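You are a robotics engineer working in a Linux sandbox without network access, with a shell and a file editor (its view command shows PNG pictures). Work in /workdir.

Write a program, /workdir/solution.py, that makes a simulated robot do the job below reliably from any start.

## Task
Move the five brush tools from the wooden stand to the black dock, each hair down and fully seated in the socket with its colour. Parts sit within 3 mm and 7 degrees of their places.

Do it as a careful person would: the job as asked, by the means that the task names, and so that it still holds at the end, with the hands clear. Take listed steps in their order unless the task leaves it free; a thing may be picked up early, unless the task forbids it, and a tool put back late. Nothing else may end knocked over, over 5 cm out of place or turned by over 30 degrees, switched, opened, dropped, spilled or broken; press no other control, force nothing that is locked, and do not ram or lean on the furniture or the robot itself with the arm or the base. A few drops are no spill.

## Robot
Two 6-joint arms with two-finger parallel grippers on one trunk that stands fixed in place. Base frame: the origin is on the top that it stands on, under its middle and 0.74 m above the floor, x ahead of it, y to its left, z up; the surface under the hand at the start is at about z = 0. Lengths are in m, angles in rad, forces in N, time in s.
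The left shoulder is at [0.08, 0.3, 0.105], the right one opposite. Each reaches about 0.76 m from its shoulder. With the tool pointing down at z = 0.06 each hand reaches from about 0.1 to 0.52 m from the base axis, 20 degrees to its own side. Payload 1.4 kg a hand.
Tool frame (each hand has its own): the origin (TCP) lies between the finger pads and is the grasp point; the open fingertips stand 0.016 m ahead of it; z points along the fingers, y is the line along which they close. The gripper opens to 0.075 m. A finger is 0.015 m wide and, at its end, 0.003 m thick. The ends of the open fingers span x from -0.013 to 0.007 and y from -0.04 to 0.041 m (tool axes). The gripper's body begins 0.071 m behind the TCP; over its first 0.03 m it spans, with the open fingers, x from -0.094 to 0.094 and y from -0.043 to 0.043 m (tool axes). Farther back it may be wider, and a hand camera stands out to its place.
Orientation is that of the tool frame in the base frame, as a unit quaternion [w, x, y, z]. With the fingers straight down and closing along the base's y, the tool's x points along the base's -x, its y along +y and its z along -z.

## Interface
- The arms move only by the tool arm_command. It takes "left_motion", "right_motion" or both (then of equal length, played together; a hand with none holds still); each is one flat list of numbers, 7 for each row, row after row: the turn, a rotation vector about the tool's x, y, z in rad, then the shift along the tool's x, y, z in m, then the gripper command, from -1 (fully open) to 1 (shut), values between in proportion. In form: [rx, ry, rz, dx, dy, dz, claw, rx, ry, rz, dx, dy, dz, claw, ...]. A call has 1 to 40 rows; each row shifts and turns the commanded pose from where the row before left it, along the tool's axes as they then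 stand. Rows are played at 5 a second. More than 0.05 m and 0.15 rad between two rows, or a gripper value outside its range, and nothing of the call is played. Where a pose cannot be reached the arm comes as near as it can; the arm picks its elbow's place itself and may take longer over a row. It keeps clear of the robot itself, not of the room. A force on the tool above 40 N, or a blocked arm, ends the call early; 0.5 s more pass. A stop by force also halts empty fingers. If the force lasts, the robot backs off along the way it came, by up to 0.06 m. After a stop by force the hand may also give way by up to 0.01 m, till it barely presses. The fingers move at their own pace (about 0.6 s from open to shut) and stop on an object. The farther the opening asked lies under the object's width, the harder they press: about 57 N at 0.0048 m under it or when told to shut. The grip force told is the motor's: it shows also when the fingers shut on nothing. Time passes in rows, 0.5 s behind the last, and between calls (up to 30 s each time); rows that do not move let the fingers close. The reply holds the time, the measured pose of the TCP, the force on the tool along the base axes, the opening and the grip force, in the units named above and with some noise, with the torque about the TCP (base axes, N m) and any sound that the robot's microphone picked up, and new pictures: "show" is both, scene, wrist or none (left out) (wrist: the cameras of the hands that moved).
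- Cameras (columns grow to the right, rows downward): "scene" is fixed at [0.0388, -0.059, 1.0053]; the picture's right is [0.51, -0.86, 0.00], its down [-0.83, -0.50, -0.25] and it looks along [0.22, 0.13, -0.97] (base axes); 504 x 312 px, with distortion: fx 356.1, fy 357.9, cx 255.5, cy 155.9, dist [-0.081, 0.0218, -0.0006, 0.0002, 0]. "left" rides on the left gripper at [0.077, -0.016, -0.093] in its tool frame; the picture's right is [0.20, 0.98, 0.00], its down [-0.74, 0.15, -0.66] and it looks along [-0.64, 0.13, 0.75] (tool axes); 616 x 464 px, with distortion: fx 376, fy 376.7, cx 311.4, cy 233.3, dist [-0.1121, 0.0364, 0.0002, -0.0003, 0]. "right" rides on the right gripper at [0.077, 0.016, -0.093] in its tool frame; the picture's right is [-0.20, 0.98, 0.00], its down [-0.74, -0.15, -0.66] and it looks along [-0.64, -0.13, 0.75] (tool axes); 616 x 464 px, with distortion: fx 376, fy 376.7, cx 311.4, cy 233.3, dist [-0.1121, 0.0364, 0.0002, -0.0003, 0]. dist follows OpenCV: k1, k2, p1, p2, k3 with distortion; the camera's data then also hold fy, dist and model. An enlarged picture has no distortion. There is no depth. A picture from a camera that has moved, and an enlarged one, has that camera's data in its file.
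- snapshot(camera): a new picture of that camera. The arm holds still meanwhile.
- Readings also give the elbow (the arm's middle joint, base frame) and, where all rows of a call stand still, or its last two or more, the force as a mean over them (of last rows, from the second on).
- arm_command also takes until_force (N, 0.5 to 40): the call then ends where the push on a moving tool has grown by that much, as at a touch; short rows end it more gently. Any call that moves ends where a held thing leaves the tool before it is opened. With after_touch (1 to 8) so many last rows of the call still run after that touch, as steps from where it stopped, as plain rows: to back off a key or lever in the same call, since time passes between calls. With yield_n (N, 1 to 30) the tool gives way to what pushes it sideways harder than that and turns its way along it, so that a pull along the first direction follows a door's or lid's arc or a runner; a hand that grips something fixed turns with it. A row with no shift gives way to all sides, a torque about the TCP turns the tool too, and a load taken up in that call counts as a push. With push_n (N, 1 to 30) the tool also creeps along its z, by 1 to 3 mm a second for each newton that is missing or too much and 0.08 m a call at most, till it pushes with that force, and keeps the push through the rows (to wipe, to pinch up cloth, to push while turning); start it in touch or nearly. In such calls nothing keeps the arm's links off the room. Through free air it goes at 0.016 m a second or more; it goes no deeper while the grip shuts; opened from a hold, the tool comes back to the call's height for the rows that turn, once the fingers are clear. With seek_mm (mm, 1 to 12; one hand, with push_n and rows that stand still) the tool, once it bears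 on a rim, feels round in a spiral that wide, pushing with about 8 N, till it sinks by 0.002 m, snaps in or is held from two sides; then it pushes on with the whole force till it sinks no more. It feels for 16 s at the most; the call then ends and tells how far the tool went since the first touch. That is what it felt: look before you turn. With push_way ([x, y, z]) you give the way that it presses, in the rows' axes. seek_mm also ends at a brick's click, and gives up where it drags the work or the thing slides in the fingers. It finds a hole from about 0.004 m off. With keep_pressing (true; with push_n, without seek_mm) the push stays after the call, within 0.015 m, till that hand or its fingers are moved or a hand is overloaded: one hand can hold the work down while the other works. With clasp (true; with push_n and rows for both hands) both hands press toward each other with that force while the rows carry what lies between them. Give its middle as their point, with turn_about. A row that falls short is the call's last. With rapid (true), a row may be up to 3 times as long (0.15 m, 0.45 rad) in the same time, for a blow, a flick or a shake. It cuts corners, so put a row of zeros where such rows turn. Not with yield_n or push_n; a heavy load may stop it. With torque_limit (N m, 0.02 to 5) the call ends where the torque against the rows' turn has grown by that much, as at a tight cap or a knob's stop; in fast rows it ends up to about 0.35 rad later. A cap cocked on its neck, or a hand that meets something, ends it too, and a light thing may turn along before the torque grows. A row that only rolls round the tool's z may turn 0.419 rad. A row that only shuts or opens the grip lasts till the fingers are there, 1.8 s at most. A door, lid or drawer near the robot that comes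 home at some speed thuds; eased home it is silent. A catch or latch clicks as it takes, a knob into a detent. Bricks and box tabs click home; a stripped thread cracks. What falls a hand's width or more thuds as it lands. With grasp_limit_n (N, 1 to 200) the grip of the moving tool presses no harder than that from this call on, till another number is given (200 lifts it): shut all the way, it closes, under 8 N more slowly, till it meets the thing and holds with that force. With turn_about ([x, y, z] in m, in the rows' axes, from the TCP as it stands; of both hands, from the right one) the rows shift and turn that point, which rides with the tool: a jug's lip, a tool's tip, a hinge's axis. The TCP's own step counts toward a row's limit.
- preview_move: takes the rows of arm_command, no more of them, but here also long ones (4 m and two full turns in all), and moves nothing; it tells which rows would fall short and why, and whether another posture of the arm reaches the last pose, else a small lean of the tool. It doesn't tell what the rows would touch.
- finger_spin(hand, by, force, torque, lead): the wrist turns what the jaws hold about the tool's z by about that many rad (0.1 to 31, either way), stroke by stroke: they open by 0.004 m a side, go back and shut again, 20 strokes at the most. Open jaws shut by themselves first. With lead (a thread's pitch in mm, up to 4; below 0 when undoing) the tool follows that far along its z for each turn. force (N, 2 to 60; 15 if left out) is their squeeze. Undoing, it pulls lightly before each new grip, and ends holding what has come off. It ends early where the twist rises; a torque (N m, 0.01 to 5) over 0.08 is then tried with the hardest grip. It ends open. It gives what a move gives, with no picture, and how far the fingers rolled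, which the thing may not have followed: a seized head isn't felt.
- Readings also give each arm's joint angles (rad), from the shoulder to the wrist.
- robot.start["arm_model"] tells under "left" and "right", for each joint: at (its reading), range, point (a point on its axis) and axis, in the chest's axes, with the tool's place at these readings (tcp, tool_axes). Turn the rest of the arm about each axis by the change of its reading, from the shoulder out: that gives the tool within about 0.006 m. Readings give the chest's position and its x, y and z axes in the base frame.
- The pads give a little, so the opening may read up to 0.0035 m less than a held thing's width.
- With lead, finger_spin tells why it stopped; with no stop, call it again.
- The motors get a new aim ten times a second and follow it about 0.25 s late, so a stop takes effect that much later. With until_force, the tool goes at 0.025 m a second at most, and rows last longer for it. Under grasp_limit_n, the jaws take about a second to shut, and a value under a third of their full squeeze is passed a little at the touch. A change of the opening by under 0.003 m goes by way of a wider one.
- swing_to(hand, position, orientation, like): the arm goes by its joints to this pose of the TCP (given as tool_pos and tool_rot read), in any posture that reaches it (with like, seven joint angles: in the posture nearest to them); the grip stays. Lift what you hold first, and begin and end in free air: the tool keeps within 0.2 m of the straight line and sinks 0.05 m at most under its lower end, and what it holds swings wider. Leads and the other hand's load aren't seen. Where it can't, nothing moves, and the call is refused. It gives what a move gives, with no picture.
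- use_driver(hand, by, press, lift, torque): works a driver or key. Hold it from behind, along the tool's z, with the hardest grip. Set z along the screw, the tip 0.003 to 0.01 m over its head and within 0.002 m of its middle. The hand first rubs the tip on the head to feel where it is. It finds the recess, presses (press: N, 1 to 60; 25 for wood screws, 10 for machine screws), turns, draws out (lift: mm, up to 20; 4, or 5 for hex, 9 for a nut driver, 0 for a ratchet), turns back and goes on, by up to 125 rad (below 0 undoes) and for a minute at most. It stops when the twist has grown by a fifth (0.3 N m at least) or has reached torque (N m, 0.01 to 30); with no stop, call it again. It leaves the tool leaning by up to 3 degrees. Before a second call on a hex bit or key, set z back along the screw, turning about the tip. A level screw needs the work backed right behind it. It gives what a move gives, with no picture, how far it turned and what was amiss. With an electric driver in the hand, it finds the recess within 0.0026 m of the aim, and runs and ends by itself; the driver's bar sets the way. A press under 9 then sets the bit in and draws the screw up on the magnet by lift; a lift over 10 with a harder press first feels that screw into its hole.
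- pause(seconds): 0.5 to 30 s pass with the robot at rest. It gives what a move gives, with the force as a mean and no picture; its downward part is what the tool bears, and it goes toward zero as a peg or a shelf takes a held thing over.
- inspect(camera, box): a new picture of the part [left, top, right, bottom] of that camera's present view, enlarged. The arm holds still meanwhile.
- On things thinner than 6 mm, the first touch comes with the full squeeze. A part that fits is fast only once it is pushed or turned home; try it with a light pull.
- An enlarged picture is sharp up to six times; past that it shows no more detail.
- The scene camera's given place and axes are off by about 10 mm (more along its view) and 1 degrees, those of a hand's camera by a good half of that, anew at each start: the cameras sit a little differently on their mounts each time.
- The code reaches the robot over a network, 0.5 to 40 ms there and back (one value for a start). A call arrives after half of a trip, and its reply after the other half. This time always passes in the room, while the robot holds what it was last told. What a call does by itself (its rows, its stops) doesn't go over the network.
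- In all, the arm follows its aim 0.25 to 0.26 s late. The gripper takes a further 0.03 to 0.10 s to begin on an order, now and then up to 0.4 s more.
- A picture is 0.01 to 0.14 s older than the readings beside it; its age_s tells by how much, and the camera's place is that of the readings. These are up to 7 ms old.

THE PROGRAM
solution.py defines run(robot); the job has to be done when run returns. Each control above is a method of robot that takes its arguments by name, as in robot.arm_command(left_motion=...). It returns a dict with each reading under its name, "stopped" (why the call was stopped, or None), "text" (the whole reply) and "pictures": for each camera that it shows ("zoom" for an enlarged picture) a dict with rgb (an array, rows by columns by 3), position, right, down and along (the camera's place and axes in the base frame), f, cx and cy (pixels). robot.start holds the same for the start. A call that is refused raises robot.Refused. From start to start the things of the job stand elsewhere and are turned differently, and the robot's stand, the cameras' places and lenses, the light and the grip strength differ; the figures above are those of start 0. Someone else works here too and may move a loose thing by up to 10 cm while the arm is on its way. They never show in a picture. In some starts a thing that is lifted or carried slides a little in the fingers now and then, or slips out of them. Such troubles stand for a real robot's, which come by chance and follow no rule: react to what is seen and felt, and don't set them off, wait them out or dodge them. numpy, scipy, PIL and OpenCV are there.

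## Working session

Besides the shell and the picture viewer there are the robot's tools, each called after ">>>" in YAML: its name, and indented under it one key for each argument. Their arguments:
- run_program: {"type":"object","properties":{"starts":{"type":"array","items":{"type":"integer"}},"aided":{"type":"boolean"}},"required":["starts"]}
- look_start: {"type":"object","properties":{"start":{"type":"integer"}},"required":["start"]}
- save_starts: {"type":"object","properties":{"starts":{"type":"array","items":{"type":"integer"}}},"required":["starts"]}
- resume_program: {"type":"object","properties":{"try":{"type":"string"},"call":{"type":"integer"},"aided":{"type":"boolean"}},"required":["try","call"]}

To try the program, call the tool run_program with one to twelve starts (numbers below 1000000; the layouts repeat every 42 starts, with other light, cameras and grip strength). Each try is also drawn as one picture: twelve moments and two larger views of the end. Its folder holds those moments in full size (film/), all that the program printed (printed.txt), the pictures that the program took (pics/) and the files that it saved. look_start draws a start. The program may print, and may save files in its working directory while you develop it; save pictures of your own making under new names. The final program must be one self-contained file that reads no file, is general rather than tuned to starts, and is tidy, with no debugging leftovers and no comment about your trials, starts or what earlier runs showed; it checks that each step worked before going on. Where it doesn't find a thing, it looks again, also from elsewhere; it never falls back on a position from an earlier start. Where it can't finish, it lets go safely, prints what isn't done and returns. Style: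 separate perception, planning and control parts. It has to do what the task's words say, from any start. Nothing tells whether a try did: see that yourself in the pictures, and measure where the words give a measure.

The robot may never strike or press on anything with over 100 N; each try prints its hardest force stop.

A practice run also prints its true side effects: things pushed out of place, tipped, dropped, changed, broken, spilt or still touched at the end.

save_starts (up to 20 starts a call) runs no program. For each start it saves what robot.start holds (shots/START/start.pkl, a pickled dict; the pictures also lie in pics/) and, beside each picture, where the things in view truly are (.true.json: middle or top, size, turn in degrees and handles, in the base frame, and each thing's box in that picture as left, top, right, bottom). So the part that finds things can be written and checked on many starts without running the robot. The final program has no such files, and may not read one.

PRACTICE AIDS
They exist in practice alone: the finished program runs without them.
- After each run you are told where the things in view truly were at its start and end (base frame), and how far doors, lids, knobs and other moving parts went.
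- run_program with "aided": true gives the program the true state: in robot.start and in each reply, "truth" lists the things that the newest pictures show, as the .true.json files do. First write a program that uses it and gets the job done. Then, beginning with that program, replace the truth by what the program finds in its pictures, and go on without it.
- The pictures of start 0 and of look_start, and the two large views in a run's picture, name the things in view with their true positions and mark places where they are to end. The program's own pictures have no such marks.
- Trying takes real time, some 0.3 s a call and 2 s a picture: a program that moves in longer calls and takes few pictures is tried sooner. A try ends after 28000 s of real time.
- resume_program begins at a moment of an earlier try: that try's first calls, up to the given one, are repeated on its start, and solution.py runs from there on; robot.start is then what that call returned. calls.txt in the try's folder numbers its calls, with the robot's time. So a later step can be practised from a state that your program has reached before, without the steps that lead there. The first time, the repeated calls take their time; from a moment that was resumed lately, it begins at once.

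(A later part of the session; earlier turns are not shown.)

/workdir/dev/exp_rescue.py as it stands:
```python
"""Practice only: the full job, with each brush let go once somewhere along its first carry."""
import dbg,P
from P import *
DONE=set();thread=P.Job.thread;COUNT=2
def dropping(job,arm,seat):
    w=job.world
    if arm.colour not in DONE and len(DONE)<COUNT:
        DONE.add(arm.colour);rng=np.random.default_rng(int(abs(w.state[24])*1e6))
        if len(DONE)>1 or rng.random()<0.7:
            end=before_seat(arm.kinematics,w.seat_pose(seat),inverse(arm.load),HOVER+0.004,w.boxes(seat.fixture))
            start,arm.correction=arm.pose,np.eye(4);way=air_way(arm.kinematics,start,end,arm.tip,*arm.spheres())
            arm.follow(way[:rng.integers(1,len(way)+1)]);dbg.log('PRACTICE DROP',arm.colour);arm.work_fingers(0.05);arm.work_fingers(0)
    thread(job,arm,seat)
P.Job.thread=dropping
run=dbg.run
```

View /workdir/tmp/v.png

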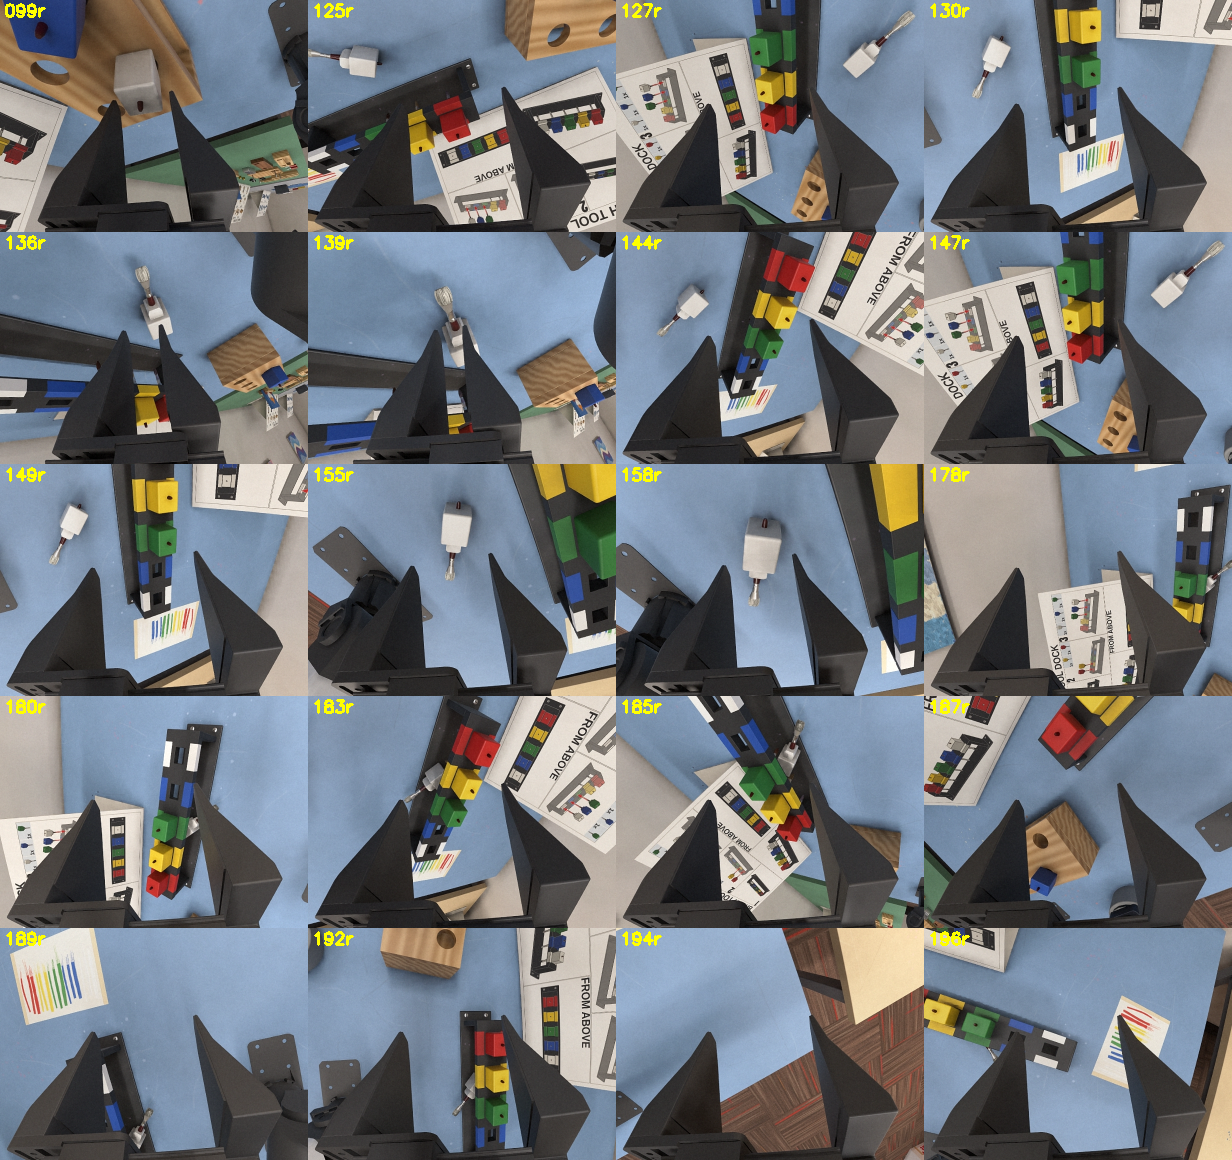

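```bash
cd /workdir/src; cat h_arm.py g_paths.py
```

```text
# ---------------------------------------------------------------- control: one arm

TOUCH = 15.0  # the force at which a gentle move ends
TUG = 30.0  # the same when the hand draws back


class Setback(Exception):
    """A step did not work out, so the world has to be looked at and planned for anew."""


class Bump(Setback):
    """A quick move was stopped, so the arm may have shifted something."""


class Slip(Setback):
    """A brush has left the fingers at some place."""

    def __init__(self, colour, place):
        super().__init__(f"the {colour} brush has slipped out of the fingers")
        self.colour, self.place = colour, place


class Arm:
    """Moves one arm. Its methods take and give true poses, as far as the cameras have told them."""

    def __init__(self, robot, side):
        self.robot, self.side, self.reply = robot, side, robot.start
        self.kinematics = Kinematics(robot.start["arm_model"][side], np.array(robot.start["chest position"]))
        self.mount, self.mount_share = MOUNTS[side], 0.0
        self.gains = colour_gains(robot.start["pictures"][side]["rgb"])
        self.command, self.claw = self.read_pose, -1.0
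        self.correction = np.eye(4)
        self.colour = self.load = None  # the brush in the hand, and its pose in tool axes
        self.span = 0.0  # the opening with which it was taken
        self.parked = False

    def reading(self, name):
        return self.reply[f"{self.side}_{name}"]

    @property
    def read_pose(self):
        w, x, y, z = self.reading("tool_rot")
        return frame(Rotation.from_quat([x, y, z, w]).as_matrix(), self.reading("tool_pos"))

    @property
    def joints(self):
        return self.kinematics.solve(self.read_pose)

    @property
    def pose(self):
        return self.correction @ self.kinematics.true_pose(self.joints)

    @property
    def opening(self):
        return self.reading("opening")

    @property
    def tip(self):
        """The point of the hand or its brush that reaches farthest down, in tool axes."""
        return FINGERTIPS if self.load is None else moved(self.load, (0, 0, -BRUSH_DROP))

    @property
    def height(self):
        """How high the block in the hand is over the fixtures."""
        return (self.pose @ self.load)[2, 3] - TOP

    def spheres(self):
        """Middles (tool axes) and radii of spheres that cover the hand and its brush: the head if it hangs, else all of it."""
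        middles, radii = hand_spheres(self.mount, max(self.opening, FULL_OPENING * (1 - self.claw) / 2))
        if self.load is None:
            return middles, radii
        radius = 0.03 if can_seat(inverse(self.load)) else 0.07
        return np.vstack([middles, moved(self.load, BLOCK_MIDDLE)]), np.append(radii, radius)

    def aim(self, pose):
        """The command that brings the tool to a true pose; at the end of the arm's reach it leans a little."""
        if pose is not None:
            pose = inverse(self.correction) @ pose
            pose = self.kinematics.within_reach(pose, pose[:3, 3], 0.045, 0.012)
        if pose is None:
            raise Setback("a pose is out of reach")
        return self.kinematics.pose_at(self.kinematics.joints_for(pose))

    def motion(self, commands):
        """The argument that makes rows of up to 40 commands."""
        steps = map(offset, [self.command, *commands], commands)
        return {f"{self.side}_motion": [float(value) for step in steps for value in (*step, self.claw)]}

    def send(self, commands, **options):
        """Plays up to 40 commands. Returns why the arm stopped early, or None."""
        try:
            self.reply = self.robot.arm_command(**self.motion(commands), **options)
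        except self.robot.Refused as refusal:
            return str(refusal)
        self.command = commands[-1]
        return self.reply["stopped"] or ("the arm cannot go that way" if "out of reach" in self.reply["text"] else None)

    def lags(self, distance, angle):
        return np.greater(gap(self.command, self.read_pose), (distance, angle)).any()

    def play(self, commands, **options):
        """Plays the commands, and eases off if something holds the arm up. Returns why it stopped early, or None."""
        self.parked, stopped = False, None
        while commands and not stopped:
            stopped, commands = self.send(commands[:40], **options), commands[40:]
            if not stopped and self.lags(0.02, 0.13):
                self.send(straight(self.command, self.read_pose)[:40])
                stopped = "the arm is held up"
        if stopped:
            self.command = self.read_pose
        if self.load is not None and self.opening < 0.75 * self.span:
            slip = Slip(self.colour, self.pose[:3, 3])
            self.let_go(self.span)
            raise slip
        return stopped

    def commands(self, poses):
        """Commands, close enough together to be rows, that lead through true poses."""
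        commands = [self.command]
        for pose in poses:
            commands += by_joints(self.kinematics, commands[-1], self.aim(pose))
        return commands[1:]

    def follow(self, poses):
        stopped = self.play(self.commands(poses))
        if stopped:
            raise Bump(stopped)

    def feel_along(self, poses, force=TOUCH):
        """Goes gently through the poses until it touches something. Returns whether it went all the way."""
        return not self.play(self.commands(poses), until_force=force)

    def way_to(self, pose):
        """Poses that lead to a pose over all things."""
        start, self.correction = self.pose, np.eye(4)
        self.aim(pose)
        return air_way(self.kinematics, start, pose, self.tip, *self.spheres())

    def can_come(self, pose, distance):
        """Whether the robot would let the hand come up to a pose along its fingers, from that far away."""
        try:
            way = self.way_to(backed(pose, distance)) + [backed(pose, step) for step in np.linspace(distance / 2, -0.002, 7)]
            return "fall short" not in self.robot.preview_move(**self.motion([self.aim(step) for step in way]))["text"]
        except (Setback, self.robot.Refused):
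            return False

    def head_for(self, pose):
        """Goes to the pose by a way over all things, gently where that comes low. Returns whether nothing was touched."""
        way, (middles, radii) = self.way_to(pose), self.spheres()
        lowest = [min(moved(step, self.tip)[2], (moved(step, middles)[:, 2] - radii).min()) for step in way]
        high = next((index for index, height in enumerate(lowest) if height < TOP + 0.008), len(way))
        self.follow(way[:high])
        return self.feel_along(way[high:])

    def travel(self, pose):
        if not self.head_for(pose):
            raise Setback("something is in the hand's way")
        if self.lags(0.008, 0.05):
            self.command = self.read_pose

    def way_up(self, height):
        """Poses that lead straight up until the brush in the hand, or one that it might hold, is so high over the fixtures."""
        brush = frame(place=self.pose[:3, 3] - (0, 0, GRIP_HEIGHT)) if self.load is None else self.pose @ self.load
        grip, now = inverse(brush) @ self.pose, brush[2, 3] - TOP
        heights = np.linspace(now, height, 3 + int((height - now) / 0.015))[1:] if now < height - 0.002 else ()
        poses = (over_seat(self.kinematics, raised(brush, -now), grip, step) for step in heights)
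        return list(itertools.takewhile(lambda pose: pose is not None, poses))

    def rise(self, height):
        self.follow(self.way_up(height))

    def retreat(self):
        """Goes gently up and out of whatever the hand is at; where that way is barred, back along its fingers first."""
        height = 0.06 if self.load is None else HOVER
        if not self.feel_along(self.way_up(height), TUG):
            self.feel_along(straight(self.pose, backed(self.pose, 0.05)), TUG)
            self.feel_along(self.way_up(height), TUG)

    def settle(self, pose, point=(0, 0, 0), tolerance=0.0007):
        """Works off what friction leaves between the tool and the pose, judged at a point in tool axes."""
        aim = self.aim(pose)
        for _ in range(5):
            miss = (moved(self.pose, point) - moved(pose, point)) * (1, 1, 0.5)
            if np.linalg.norm(miss) < tolerance and gap(self.pose, pose)[1] < 0.015 or self.lags(0.011, 0.08):
                return
            if self.play(straight(self.command, nudged(self.command, 0.7 * offset(self.read_pose, aim)))):
                return

    def approach(self, pose, tolerance):
        """Goes gently straight to the pose and makes sure that it has got there."""
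        free_lag = gap(self.command, self.read_pose)[0]
        if self.feel_along(straight(self.pose, pose)):
            self.settle(pose, tolerance=tolerance)
        if self.lags(max(0.007, free_lag + 0.004), 0.05):
            self.play(straight(self.command, self.read_pose))
        if gap(self.pose, pose)[0] > 0.006:
            raise Setback("something is in the hand's way")

    def set_opening(self, opening):
        """Sets the opening for the moves to come."""
        self.claw = float(np.clip(1 - 2 * opening / FULL_OPENING, -1, 1))

    def work_fingers(self, opening):
        self.set_opening(opening)
        self.play([self.command] * 3)

    def take_hold(self, colour, brush, most):
        """Shuts the fingers on a brush, which is at most so wide between them."""
        grip = inverse(brush) @ self.pose
        load, across = inverse(grip), grip_across(grip)
        axes, width = (np.eye(3)[1 - across], grip_width(across)) if on_block(grip) else ((1, 1, 0), SHAFT)
        self.work_fingers(0)
        if not width - 0.004 < self.opening < most + 0.002:
            self.work_fingers(max(most, self.opening) + 2 * GRIP_ROOM)
            raise Setback(f"the {colour} brush is not in the fingers")
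        self.colour, self.span = colour, self.opening
        self.load = squared(load, grip[:3, 1] * axes) if self.opening < width + 0.002 else load

    def let_go(self, opening):
        """Stops pressing on whatever the hand touches and opens the fingers."""
        self.colour = self.load = None
        self.play([self.read_pose])
        self.work_fingers(opening)

    def park(self):
        if not self.parked:
            self.travel(park_pose(self.kinematics))
            self.parked = True

    def view(self):
        """A picture in tool axes that tells what the fingers and their brush hide."""
        view = hand_picture(self.robot.start["pictures"][self.side], np.eye(4), self.mount, self.opening)
        for box in () if self.load is None else brush_shape(self.colour).placed(self.load).boxes:
            view.hide(box.corners())
        return view

    def picture(self):
        data = self.robot.snapshot(camera=self.side)["pictures"][self.side]
        data = {**data, "rgb": data["rgb"] * self.gains}
        if self.opening > FULL_OPENING - 0.002 and self.mount_share < 0.93:
            fit = locate_mount(data, MOUNTS[self.side], self.opening)
            if fit.share > self.mount_share:
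                self.mount, self.mount_share = fit.pose, fit.share
        return hand_picture(data, self.pose, self.mount, self.opening)
# ---------------------------------------------------------------- planning: ways through the air

CLEAR_HEIGHT = TOP + KNOB_TOP + 0.022
POLE_ROOM = 0.05
SHOULDER_ROOM = 0.06  # for the hand's camera, from the arm's upright axis
FINGERTIPS = np.array([0, 0, 0.016])


def straight(start, end, step=0.02, turn=0.08):
    """Poses along the straight way from start to end, without start."""
    distance, angle = gap(start, end)
    count = max(1, math.ceil(distance / step), math.ceil(angle / turn))
    change = offset(start, end)
    return [nudged(start, change * (index + 1) / count) for index in range(count)]


def by_joints(kinematics, start, end):
    """Poses from start to end with all joints turning evenly, close enough together to be rows."""
    one, other = kinematics.solve(start), kinematics.solve(end)
    for count in itertools.count(1):
        poses = [start, *(kinematics.pose_at(one + (other - one) * index / count) for index in range(1, count)), end]
        if all(np.less(gap(*pair), (0.04, 0.13)).all() for pair in zip(poses, poses[1:])):
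            return poses[1:]


def evasion(kinematics, pose, middles, radii):
    """The shift that takes the hand's spheres over all things, and away from the robot's pole and its own shoulder."""
    x, y, z = moved(pose, middles).T
    up = (CLEAR_HEIGHT - 0.008 + radii - z).max()
    ahead = (POLE_ROOM - 0.4 * np.abs(y) + radii - x).max()
    out = SHOULDER_ROOM - math.dist((x[0], y[0]), kinematics.base[:2])
    return np.maximum((ahead, 0, up), 0) + max(out, 0) * rotation([0, 0, kinematics.bearing(pose[:3, 3])])[:, 0]


def air_way(kinematics, start, end, tip, middles, radii):
    """Tool poses that take the tip up, straight across and down, as far as that keeps the spheres clear.

    The tip and the spheres' middles are points in tool axes; the first sphere is the camera.
    """
    ends = [moved(pose, tip) for pose in (start, end)]
    joints = [kinematics.joints_for(pose) for pose in (start, end)]
    count = max(1, math.ceil(np.linalg.norm(ends[1] - ends[0]) / 0.036), math.ceil(gap(start, end)[1] / 0.12))
    way = []
    for share in np.linspace(0, 1, count + 1):
        point = ends[0] + share * (ends[1] - ends[0])
        between = kinematics.true_pose(joints[0] + share * (joints[1] - joints[0]))
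        rot = rotation([0, 0, kinematics.bearing(point) - kinematics.bearing(moved(between, tip))]) @ between[:3, :3]
        point[2] = max(point[2], CLEAR_HEIGHT)
        point += evasion(kinematics, frame(rot, point - rot @ tip), middles, radii)
        for _ in range(4):
            pose = kinematics.within_reach(frame(rot, point - rot @ tip), point, 1.0, 0.03)
            if pose is None:
                lifts = np.linspace(evasion(kinematics, between, middles, radii)[2], 0, 6)
                pose = raised(between, next((lift for lift in lifts if kinematics.margin(raised(between, lift)) > 0.01), 0))
                break
            shift = evasion(kinematics, pose, middles, radii)
            if np.linalg.norm(shift) < 0.002:
                break
            point += shift
        way.append(pose)
    return way + [end]


def before_seat(kinematics, seat_pose, grip, height, neighbours=()):
    """A pose above a seat and, if reach and neighbours allow, so far back that the hand's camera has it in view."""
    tool = seat_pose @ grip
    height = max(height, CLEAR_HEIGHT + 0.005 - moved(tool, LEFT_MOUNT[:3, 3])[2])
    for distance in (0.055, 0.04, 0.025, 0.01):
        spot = shifted(seat_pose, -distance * heading_of(tool))
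        pose = over_seat(kinematics, spot, grip, height)
        if pose is not None and all(box.distance(raised(spot, 0.03)[:3, 3]) > 0.02 for box in neighbours):
            return pose
    return over_seat(kinematics, seat_pose, grip, height)


def park_pose(kinematics):
    """A pose beside the arm's own base, clear of the work."""
    bearing = 0.75 * np.sign(kinematics.base[1])
    x, y = kinematics.base[:2] + 0.19 * np.array([math.cos(bearing), math.sin(bearing)])
    return hand_pose((x, y, 0.25), bearing, 0.45)


def viewpoints(kinematics, view, points, tip, others):
    """Tool poses from which the hand's camera sees the points well: the best, then the best from other sides.

    view is a picture of that camera in tool axes; others are boxes that may hide the points.
    """
    middle, room = points.mean(axis=0), 0.17
    low, high = kinematics.low + room, kinematics.high - room
    yaw = kinematics.zero[0] + kinematics.signs[0] * kinematics.bearing(middle)
    low[:5] = yaw - 1.0, low[1], 1.0, high[3] - 0.5, kinematics.zero[4] - 0.65
    high[[0, 1, 4]] = yaw + 1.0, 0.5, kinematics.zero[4] + 0.65
    joints = np.random.default_rng(0).uniform(low, high, (120000, 6))
    poses = kinematics.true_pose(joints)
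    tips, cameras, wrists = poses @ np.r_[tip, 1], poses @ view.pose, poses @ np.r_[kinematics.wrist_in_tool, 1]
    yaws = kinematics.signs[0] * (joints[:, 0] - kinematics.zero[0])
    ahead = (wrists[:, 0] - kinematics.base[0]) * np.cos(yaws) + (wrists[:, 1] - kinematics.base[1]) * np.sin(yaws)
    usable = (np.minimum(tips[:, 2], cameras[:, 2, 3]) > CLEAR_HEIGHT + 0.025) & (cameras[:, 2, 2] < -0.4)
    usable &= (ahead > 0.08) & (kinematics.wrist_room(*wrists[:, :2].T) > 0.04)
    for x, y in (tips[:, :2].T, cameras[:, :2, 3].T):
        usable &= (0.08 < x) & (x < np.clip(middle[0] + 0.03, 0.28, CLEAR_TO + 0.04)) & (np.hypot(x, y) > 0.15)
    if not usable.any():
        return
    poses, eyes = poses[usable][:30000], cameras[usable][:30000, None, :3, 3]
    free = cv2.distanceTransform(np.pad(1 - view.hidden[1:-1, 1:-1], 1), cv2.DIST_L2, 3)
    framed = ramp(sampled(free, view.project((points - poses[:, None, :3, 3]) @ poses[:, :3, :3])), 0, 40)
    for box in others:
        framed *= box.entry(eyes, points) > 1
    rays = points - eyes
    lengths = np.linalg.norm(rays, axis=2)
    scores = (framed * ramp(-rays[..., 2] / lengths, -0.2, 0.85) * ramp(lengths, 1.6, 0.28)).mean(axis=1)
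    while scores.any():
        pose = poses[scores.argmax()]
        yield pose
        scores[(poses[:, :3, :3] * pose[:3, :3]).sum(axis=(1, 2)) > 1 + 2 * math.cos(0.9)] = 0


def half_table(kinematics):
    """Points all over the part of the table that lies before an arm, at the fixtures' height."""
    side = np.sign(kinematics.base[1])
    return np.array([(x, side * y, TOP) for x in np.linspace(0.12, 0.46, 8) for y in np.linspace(-0.08, 0.42, 11)])


def fixture_points(fixture, pose):
    length, width = STAND if fixture == "stand" else DOCK
    return moved(pose, [(x * length, y * width, 0.015) for x in np.linspace(-0.5, 0.5, 5) for y in (-0.5, 0, 0.5)])


def looks_around(place, half):
    """The points of a square around a place, once with each choice of viewpoint."""
    steps = np.linspace(-half, half, 4)
    points = np.array([(place[0] + x, place[1] + y, place[2]) for x in steps for y in steps])
    return [(points, choice) for choice in range(3)]


def looks_over_table(place):
    """Looks that cover the table, beginning at a place and going outward."""
    middles = sorted(itertools.product((0.17, 0.42), (-0.36, -0.12, 0.12, 0.36), (0.02,)),
                     key=lambda middle: math.dist(middle, place))
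    wide = [look for middle in middles for look in looks_around(middle, 0.11)]
    return looks_around((*place[:2], 0.02), 0.06) + sorted(wide, key=lambda look: look[1])
```

```bash
cd /workdir/dev; ls; cat solution_dev.py; echo ------; cat solution_resume.py; echo -----; cat solution_rescue.py
```

```text
P.py
__pycache__
build.py
cams.py
camstat.py
coarse0.py
coarse1.py
colstat.py
dbg.py
dimfit.py
dims0.py
ed.py
errfit.py
exp1.py
exp_body.py
exp_body2.py
exp_body3.py
exp_drop.py
exp_moved.py
exp_rescue.py
feas.py
fingers0.py
fingers1.py
fingers2.py
grid.py
heldset.py
kin.py
lab.py
lay.py
loosetest.py
lsheet.py
meas1.py
mkset.py
mont.py
plantest.py
rel.py
replay.py
rescuetest.py
sheet.py
solution_dev.py
solution_rescue.py
solution_resume.py
story.sh
survey.py
t1.py
t10.py
t11.py
t12.py
t13.py
t14.py
t15.py
t2.py
t20.py
t21.py
t22.py
t23.py
t24.py
t25.py
t26.py
t27.py
t28.py
t29.py
t3.py
t30.py
t31.py
t32.py
t33.py
t34.py
t35.py
t36.py
t37.py
t38.py
t39.py
t4.py
t40.py
t41.py
t42.py
t43.py
t44.py
t5.py
t6.py
t7.py
t8.py
t9.py
t_bal.py
t_bal2.py
t_cast.py
t_tmp.py
t_tmp2.py
vp.py
vp2.py
waytest.py
import sys
sys.path.insert(0,'/workdir/dev')
from dbg import run
------
import sys,pickle
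sys.path.insert(0,'/workdir/dev')
import dbg,P
FIRST='/workdir/shots/3003/start.pkl';COLOUR,PLACE='white',(0.25,-0.3,0)
class Resumed:
    def __init__(s,r):
        first=pickle.load(open(FIRST,'rb'))
        s.r=r;s.start={**first,**r.start,'pictures':first['pictures']}
    def __getattr__(s,n): return getattr(s.r,n)
init=P.Job.__init__
def begin(job,robot):
    init(job,robot);job.world.put('stand',P.upright((0.24,0.135,0),-2.0));job.world.loose[COLOUR]=P.frame(place=PLACE)
    for arm in job.arms.values(): arm.set_opening(P.FULL_OPENING)
P.Job.__init__=begin
def run(robot): dbg.run(Resumed(robot))
-----
import sys
sys.path.insert(0,'/workdir/dev')
from exp_rescue import run
```

```bash
cd /workdir/src; cat c_vision.py e_world.py
```

```text
# ---------------------------------------------------------------- perception: pictures and fitting

TABLE_TINT = np.array([-0.18, 0.01, 0.17])  # logarithms of the pale blue table's red, green and blue, less their mean


def ramp(value, zero, one):
    return np.clip((value - zero) / (one - zero), 0, 1)


def colour_gains(rgb):
    """Factors for red, green and blue that take a camera's colour cast out, from a picture with the table in it."""
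    pixels = cv2.resize(np.float32(rgb), None, fx=0.25, fy=0.25, interpolation=cv2.INTER_AREA).reshape(-1, 3) + 2
    tints = np.log(pixels) - np.log(pixels).mean(axis=1, keepdims=True)
    blueness = tints[:, 2] - tints[:, 0]
    pale = (blueness < 0.65) & (pixels.max(axis=1) >= np.median(pixels))
    table = pale & (blueness > np.percentile(blueness[pale], 90) - 0.12)
    return np.exp(np.clip(TABLE_TINT - np.median(tints[table], axis=0), -0.13, 0.13))


def surface_maps(rgb):
    """For each kind of surface, how much each pixel looks like it, from 0 to 1."""
    hue, sat, val = cv2.split(cv2.cvtColor(rgb, cv2.COLOR_RGB2HSV))

    def within(middle, width, fade):
        return ramp(np.abs((hue - middle + 180) % 360 - 180), width + fade, width)

    level = np.clip(np.percentile(val, 80) / 0.7, 0.7, 1.25)
    lit, bluish = ramp(val, 0.09, 0.15), within(210, 30, 20)
    white = ramp(sat + 0.2 * bluish, 0.38, 0.28) * ramp(val / level, 0.38, 0.5)
    dark = ramp(val / level, 0.45, 0.33) * ramp(sat * val, 0.12, 0.07)
    wood = within(30, 9, 5) * ramp(sat, 0.22, 0.32) * ramp(sat, 0.85, 0.72) * ramp(val, 0.12, 0.2)
    vivid = [within(0, 11, 6) * ramp(sat, 0.42, 0.55) * lit,
             within(51, 11, 4) * ramp(sat + ramp(hue, 42, 50) * 0.2, 0.55, 0.68) * lit,
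             within(120, 35, 20) * ramp(sat, 0.22, 0.34) * lit,
             within(228, 12, 6) * ramp(sat + ramp(hue, 215, 224) * 0.1, 0.42, 0.54) * lit]
    paint = np.max([*vivid, 0.5 * white], axis=0)
    return dict(zip(SURFACES, np.float32([*vivid, white, paint, wood, 1 - wood, dark, np.full_like(val, 0.5)])))


def sampled(image, pixels):
    """Values of the image at a two-dimensional array of pixels; zero outside it."""
    return cv2.remap(image, pixels.astype(np.float32), None, cv2.INTER_LINEAR)


class Picture:
    """A picture with its lens, the pose of its camera and what its pixels look like."""

    def __init__(self, data, pose=None):
        self.rgb = cv2.GaussianBlur(np.float32(data["rgb"]) / 255, (0, 0), 0.8)
        self.size = np.array(self.rgb.shape[1::-1])
        self.focal = np.array([data["f"], data.get("fy", data["f"])])
        self.centre = np.array([data["cx"], data["cy"]])
        self.dist = data.get("dist", np.zeros(5))
        if pose is None:
            axes = np.array([data["right"], data["down"], data["along"]]).T
            pose = frame(Rotation.from_matrix(axes).as_matrix(), data["position"])
        self.pose = pose
        self.maps = surface_maps(self.rgb)
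        self.hidden = np.zeros(self.rgb.shape[:2], np.uint8)

    @property
    def eye(self):
        return self.pose[:3, 3]

    def bending(self, flat):
        square = (flat ** 2).sum(axis=-1, keepdims=True)
        return 1 + self.dist[0] * square + self.dist[1] * square ** 2

    def project(self, points):
        seen = moved(inverse(self.pose), points)
        flat = np.clip(seen[..., :2] / np.maximum(seen[..., 2:], 1e-3), -3, 3)
        return np.where(seen[..., 2:] > 0.01, self.centre + self.focal * flat * self.bending(flat), -1e4)

    def rays(self, pixels):
        """Unit vectors from the eye through the pixels."""
        flat = bent = (pixels - self.centre) / self.focal
        for _ in range(5):
            flat = bent / self.bending(flat)
        rays = np.c_[flat, np.ones(len(flat))] @ self.pose[:3, :3].T
        return rays / np.linalg.norm(rays, axis=1, keepdims=True)

    def frames(self, pixels, border):
        return ((pixels > border) & (pixels < self.size - 1 - border)).all(axis=-1)

    def shows(self, pixels):
        """Which pixels lie in the picture and are not behind the hand's own fingers."""
        column, row = np.moveaxis(np.clip(pixels, 0, self.size - 1).astype(int), -1, 0)
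        return self.frames(pixels, 4) & (self.hidden[row, column] == 0)

    def hide(self, points):
        hull = cv2.convexHull(np.int32(self.project(points)))
        cv2.fillConvexPoly(self.hidden, hull, 1)
        cv2.polylines(self.hidden, [hull], True, 1, 7)

    def copy(self):
        picture = copy.copy(self)
        picture.hidden = self.hidden.copy()
        return picture

    def endings(self, surface, blur):
        """For each pixel, a vector of about unit length at most along which the surface ends there.

        Any surface ends wherever the colour changes from one row to the next.
        """
        if surface == "any":
            change = np.linalg.norm(np.gradient(cv2.blur(self.rgb, (3, 1)), axis=0), axis=2)
            slopes = np.dstack([0 * change, change / (cv2.dilate(change, np.ones((11, 1))) + 0.025) / 2])
        else:
            slopes = -np.dstack(np.gradient(self.maps[surface])[::-1])
        slopes[self.hidden > 0] = 0
        return cv2.GaussianBlur(slopes, (0, 0), blur) * math.sqrt(2 * math.pi * (1 + blur ** 2))

    def likeness_at(self, surface, points, others=()):
        """How much those of the points that are in view look like the surface."""
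        pixels = self.project(points)
        clear = self.shows(pixels)
        for box in others:
            clear &= box.entry(self.eye, points) > 0.975
        return sampled(self.maps[surface], pixels[None, clear]).mean() if clear.any() else 0.0


# A thing's pose as a picture shows it, with the share and the number of its edge points that agree.
Fit = namedtuple("Fit", "pose share count")
# Points along edges: in space, in the picture, the way out of the surface there, and what each counts.
Edges = namedtuple("Edges", "points pixels normals surfaces weights")


def even_steps(picture, start, end):
    """Shares of a line's length that lie a few pixels apart in the picture, and that length in pixels."""
    near, far = np.linalg.norm([start - picture.eye, end - picture.eye], axis=1)
    angle = math.acos(np.clip((start - picture.eye) @ (end - picture.eye) / (near * far), -1, 1 - 1e-12))
    count = max(2, int(angle * picture.focal[0] / 5))
    sines = np.sin(angle * np.arange(1, count + 1) / (count + 1))
    return near * sines / (near * sines + far * sines[::-1]), angle * picture.focal[0]


def expected_edges(picture, shape, others, border=None):
    """Those edges of a placed shape that the picture should show, or with border, nearly show."""
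    rows = []
    for start, end, outward, surface in shape.edges(picture.eye):
        shares, length = even_steps(picture, start, end)
        weight = 1.0 if surface == "any" else min(1.0, length / 30) * max(1.0, length / 100)
        rows += [(*(start + share * (end - start)), *(end - start), *outward, SURFACES.index(surface), weight / len(shares))
                 for share in shares]
    rows = np.array(rows).reshape(-1, 11)
    pixels = picture.project(rows[:, :3])
    rows = rows[picture.shows(pixels) if border is None else picture.frames(pixels, -border)]
    for box in shape.boxes + list(others):
        entry = box.entry(picture.eye, rows[:, :3] + 0.001 * rows[:, 6:9])
        alike = rows[:, 9] == SURFACES.index(box.surface) if box.surface else False
        rows = rows[(entry > 0.975) & ~(alike & np.isfinite(entry))]
    points, along, outward = rows[:, :3], rows[:, 3:6], rows[:, 6:9]
    pixels = picture.project(points)
    tangents = picture.project(points + 0.01 * along) - pixels
    normals = tangents[:, ::-1] * (1, -1) / (np.linalg.norm(tangents, axis=1, keepdims=True) + 1e-12)
    normals *= np.sign(((picture.project(points + 0.001 * outward) - pixels) * normals).sum(axis=1))[:, None]
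    return Edges(points, pixels, normals, rows[:, 9].astype(int), rows[:, 10])


def find_edges(picture, edges, reach):
    """How far along each normal the surface really ends, and whether an end was found at all."""
    _, pixels, normals, surfaces, _ = edges
    steps = np.arange(-reach - 4, reach + 4.01, 0.5)
    track = pixels[:, None] + steps[:, None] * normals[:, None]
    colour, like = sampled(picture.rgb, track), np.zeros(track.shape[:2], np.float32)
    for surface in set(surfaces):
        like[surfaces == surface] = sampled(picture.maps[SURFACES[surface]], track[surfaces == surface])
    like = cv2.blur(like, (4, 1))
    change = np.zeros_like(like)
    change[:, 1:-1] = np.linalg.norm(colour[:, 2:] - colour[:, :-2], axis=2)
    peak = (change[:, 8:-8] >= change[:, 7:-9]) & (change[:, 8:-8] >= change[:, 9:-7])
    inside, outside = like[:, 3:-13], like[:, 14:-2]
    score = peak * inside * (1 - 0.85 * outside) * ramp(change[:, 8:-8], 0.008, 0.06)
    score *= picture.shows(track[:, 8:-8]) * np.exp(-0.7 * (steps[8:-8] / reach) ** 2)
    best, index = score.argmax(axis=1) + 8, np.arange(len(score))[:, None]
    window = best[:, None] + np.arange(-3, 4)
    weights = change[index, window] ** 3 + 1e-12
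    return (weights * steps[window]).sum(axis=1) / weights.sum(axis=1), score.max(axis=1) > 0.12


def covariance_of(*spreads):
    return np.diag(np.square(spreads))


def fit_pose(picture, shape, guess, doubt, reaches, pivot=None, others=(), start=None):
    """Moves a shape from the guess, or from start, until its edges lie on those of the picture.

    doubt is the covariance of the guess: turns about the pivot's axes, then shifts along them.
    """
    pivot = guess if pivot is None else pivot
    local, stiffness = inverse(pivot) @ guess, np.linalg.inv(doubt)
    step = np.zeros(6) if start is None else offset(pivot, start @ inverse(local))
    for reach in reaches:
        now = nudged(pivot, step)
        edges = expected_edges(picture, shape.placed(now @ local), others)
        if len(edges.points) < 12:
            return Fit(guess, 0.0, 0)
        distances, found = find_edges(picture, edges, reach)
        trials = [moved(nudged(pivot, step + 1e-5 * unit) @ inverse(now), edges.points) for unit in np.eye(6)]
        slopes = ((picture.project(np.array(trials)) - edges.pixels) * edges.normals).sum(axis=2).T / 1e-5
        change = np.zeros(6)
        for width in np.geomspace(reach, max(0.7, reach / 5), 5):
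            weights = found * edges.weights / (1 + ((distances - slopes @ change) / width) ** 2) ** 2 / (0.7 * width)
            change = np.linalg.solve(slopes.T @ (weights[:, None] * slopes) + stiffness,
                                     slopes.T @ (weights * distances) - stiffness @ step)
        step += change
    agree = found & (np.abs(distances - slopes @ change) < 1.5)
    return Fit(nudged(pivot, step) @ local, np.average(agree, weights=edges.weights), int(agree.sum()))


def search_pose(picture, shape, guess, doubt, blur, pivot, others=()):
    """Narrows a swarm of poses around the guess down to that at which the shape's edges show best."""
    edges = expected_edges(picture, shape.placed(guess), others, border=10 * blur)
    thinning = 1 + len(edges.points) // 250
    points, _, normals, surfaces, weights = (column[::thinning] for column in edges)
    points, pulls = moved(inverse(pivot), points), normals * weights[:, None] * thinning
    random, spread = np.random.default_rng(0), np.linalg.cholesky(doubt)
    swarm = random.normal(size=(6000, 6))
    for share, survivors in ((1.0, 200), (0.6, 60), (0.35, 20), (0.25, 10), (0.2, 5)):
        steps = swarm @ spread.T
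        places = points @ Rotation.from_rotvec(steps[:, :3]).as_matrix().transpose(0, 2, 1) + steps[:, None, 3:]
        pixels = picture.project(moved(pivot, places))
        scores = -0.1 * (swarm ** 2).sum(axis=1)
        for surface in set(surfaces):
            own = surfaces == surface
            scores += np.einsum("nmi,mi->n", sampled(picture.endings(SURFACES[surface], blur * share), pixels[:, own]),
                                pulls[own])
        best = swarm[np.argsort(-scores)[:survivors]]
        swarm = np.vstack([best, np.repeat(best, 1800 // survivors, axis=0) + random.normal(size=(1800, 6)) * 0.2 * share])
    return nudged(pivot, spread @ best[0]) @ inverse(pivot) @ guess


def search_table(picture, shape, yaws, step=0.003):
    """The upright pose at the fixtures' height, anywhere before the robot, that the picture shows best."""
    border = round(0.17 / step)
    xs, ys = np.arange(-0.05, 0.67, step), np.arange(-0.62, 0.62, step)
    planes = {}
    for point, surface in shape.spots:
        if (surface, point[2]) not in planes:
            places = np.stack(np.meshgrid(xs, ys, TOP + point[2], indexing="ij"), axis=-1)[:, :, 0]
            planes[surface, point[2]] = sampled(picture.maps[surface], picture.project(places))
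    best = (0.0, np.eye(4))
    for yaw in yaws:
        found, rot = {}, rotation([0, 0, yaw])
        for point, surface in shape.spots:
            row, column = border + np.rint(rot @ point / step)[:2].astype(int)
            found.setdefault(surface, []).append(
                planes[surface, point[2]][row:row + len(xs) - 2 * border, column:column + len(ys) - 2 * border])
        scores = np.prod([sum(values) / len(values) for values in found.values()], axis=0)
        row, column = np.unravel_index(scores.argmax(), scores.shape)
        if scores.max() > best[0]:
            best = scores.max(), upright((xs[border + row], ys[border + column], TOP), yaw)
    return best
# ---------------------------------------------------------------- perception: what is known of the world

Seat = namedtuple("Seat", "fixture index yaw")


class World:
    """Where the stand, the dock and the brushes are.

    A Kalman filter over all sightings estimates the two fixtures' places (x, y, yaw) together with
    the errors of the arms' readings.
    """

    PARTS = {"left": slice(0, 12), "right": slice(12, 24), "stand": slice(24, 27), "dock": slice(27, 30)}
    ARM_SPREAD = [0.012, 0.015, 0.015, 0.05, 0.03, 0.04, 0.006, 0.012, 0.002, 0.012, 0.003, 0.004]
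    PLACE_SPREAD = [0.03, 0.03, 0.1]
    PLAY = covariance_of(0.007, 0.007, 0.007, 0.0016, 0.0016, 0.0016)  # what the arms' errors leave unexplained
    CREEP = covariance_of(0.0005, 0.0005, 0.003)  # how far the loose stand may shift between two sightings
    SURPRISE = 25

    def __init__(self, kinematics):
        self.kinematics = kinematics
        self.covariance = covariance_of(*self.ARM_SPREAD * 2, *self.PLACE_SPREAD * 2)
        self.state = np.zeros(len(self.covariance))
        self.labels = ["paint"] * len(COLOURS)
        self.seats = {}
        self.loose = {}  # the poses, as far as they are known, of brushes that lie about
        self.unproven = set()  # brushes that no close look has shown to be fully seated since they were gripped
        self.found = set()

    def pose(self, fixture, state=None):
        x, y, yaw = (self.state if state is None else state)[self.PARTS[fixture]]
        return upright((x, y, TOP), yaw)

    def seat_pose(self, seat):
        return self.pose(seat.fixture) @ upright(OPENINGS[seat.fixture][seat.index], seat.yaw)

    def goal(self, colour):
        return Seat("dock", self.labels.index(colour), 0.0)

    def is_home(self, colour):
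        return colour in self.seats and self.seats[colour][:2] == self.goal(colour)[:2]

    def colours_in(self, fixture):
        return [colour for colour, seat in self.seats.items() if seat.fixture == fixture]

    def shape(self, fixture, without=None):
        """The fixture with the brushes in it, in its own frame."""
        shape = stand_shape() if fixture == "stand" else dock_shape(self.labels)
        for colour, seat in self.seats.items():
            if seat.fixture == fixture and colour != without:
                shape += block_shape(colour).placed(upright(OPENINGS[fixture][seat.index], seat.yaw))
        for opening in OPENINGS[fixture] if fixture == "stand" and fixture not in self.found else ():
            shape += unknown_block_shape().placed(frame(place=opening))
        return shape

    def boxes(self, fixture, without=None):
        """What of a fixture and its brushes may hide other things."""
        boxes = self.shape(fixture, without).boxes if fixture in self.found else []
        return [box.placed(self.pose(fixture)) for box in boxes]

    def loose_boxes(self, without=None):
        return [box.placed(pose) for colour, pose in self.loose.items() if colour != without
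                for box in brush_shape(colour).boxes]

    def robot_boxes(self):
        """The robot's pole, and its arms' feet and shoulders."""
        boxes = [Box(None, (0.1, 0.1, 1.2), (0, 0, 0))]
        for x, y, _ in (kinematics.base for kinematics in self.kinematics.values()):
            boxes += [Box(None, (0.095, 0.235, 0.11), (x, y, 0)), Box(None, (0.1, 0.1, 0.44), (x, y, 0), 0.05),
                      Box(None, (0.146, 0.146, 0.112), (x, y, 0.105), 0.056)]
        return boxes

    def solids(self):
        """The fixtures as if they were solid, and the brushes in them."""
        boxes = [Box(None, (*size, TOP), (0, 0, -TOP / 2), pose=self.pose(fixture))
                 for fixture, size in (("stand", STAND), ("dock", DOCK))]
        return boxes + [self.room_of(seat) for seat in self.seats.values()]

    def room_of(self, seat):
        """What a brush takes up above its seat."""
        return Box(None, (*BLOCK[:2], KNOB_TOP), (0, 0, KNOB_TOP / 2), pose=self.seat_pose(seat))

    def label_boxes(self, colour):
        socket = self.seat_pose(self.goal(colour))
        return [Box(None, (*LABEL, DOCK_PLATE), (0, side * (DOCK[1] - LABEL[1]) / 2, -DOCK_PLATE / 2), pose=socket)
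                for side in (-1, 1)]

    def put(self, fixture, pose):
        """Forgets where the fixture was and takes it to be near this pose."""
        part = self.PARTS[fixture]
        self.found.add(fixture)
        self.state[part] = pose[0, 3], pose[1, 3], yaw_of(pose)
        self.covariance[part, :] = self.covariance[:, part] = 0
        self.covariance[part, part] = covariance_of(*self.PLACE_SPREAD)

    def tool_from(self, side, joints, fixture, state):
        """The pose of a tool in a fixture's frame."""
        return inverse(self.pose(fixture, state)) @ self.kinematics[side].true_pose(joints, state[self.PARTS[side]])

    def slopes(self, *sighting):
        tool = self.tool_from(*sighting, self.state)
        trials = self.state + 1e-5 * np.eye(len(self.state))
        return np.array([offset(tool, self.tool_from(*sighting, trial)) for trial in trials]).T / 1e-5

    def doubt(self, *sighting):
        """The covariance, in tool axes, of where an arm at its joint readings should see a fixture."""
        slopes = self.slopes(*sighting)
        return slopes @ self.covariance @ slopes.T + self.PLAY

    def take_in(self, side, joints, fixture, seen):
        """Learns from the fixture's pose as seen in tool axes. Returns the tool's pose that this tells."""
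        sighting, loose = (side, joints, fixture), self.PARTS["stand"]
        error = offset(self.tool_from(*sighting, self.state), inverse(seen))
        if fixture == "stand" and error @ np.linalg.solve(self.doubt(*sighting), error) > self.SURPRISE:
            self.put("stand", self.kinematics[side].true_pose(joints) @ seen)
            error = offset(self.tool_from(*sighting, self.state), inverse(seen))
        slopes = self.slopes(*sighting)
        gain = self.covariance @ slopes.T @ np.linalg.inv(self.doubt(*sighting))
        self.state += gain @ error
        self.covariance -= gain @ slopes @ self.covariance
        self.covariance[loose, loose] += self.CREEP
        for arm, kinematics in self.kinematics.items():
            kinematics.calibrate(self.state[self.PARTS[arm]].copy())
        return self.pose(fixture) @ inverse(seen)
```

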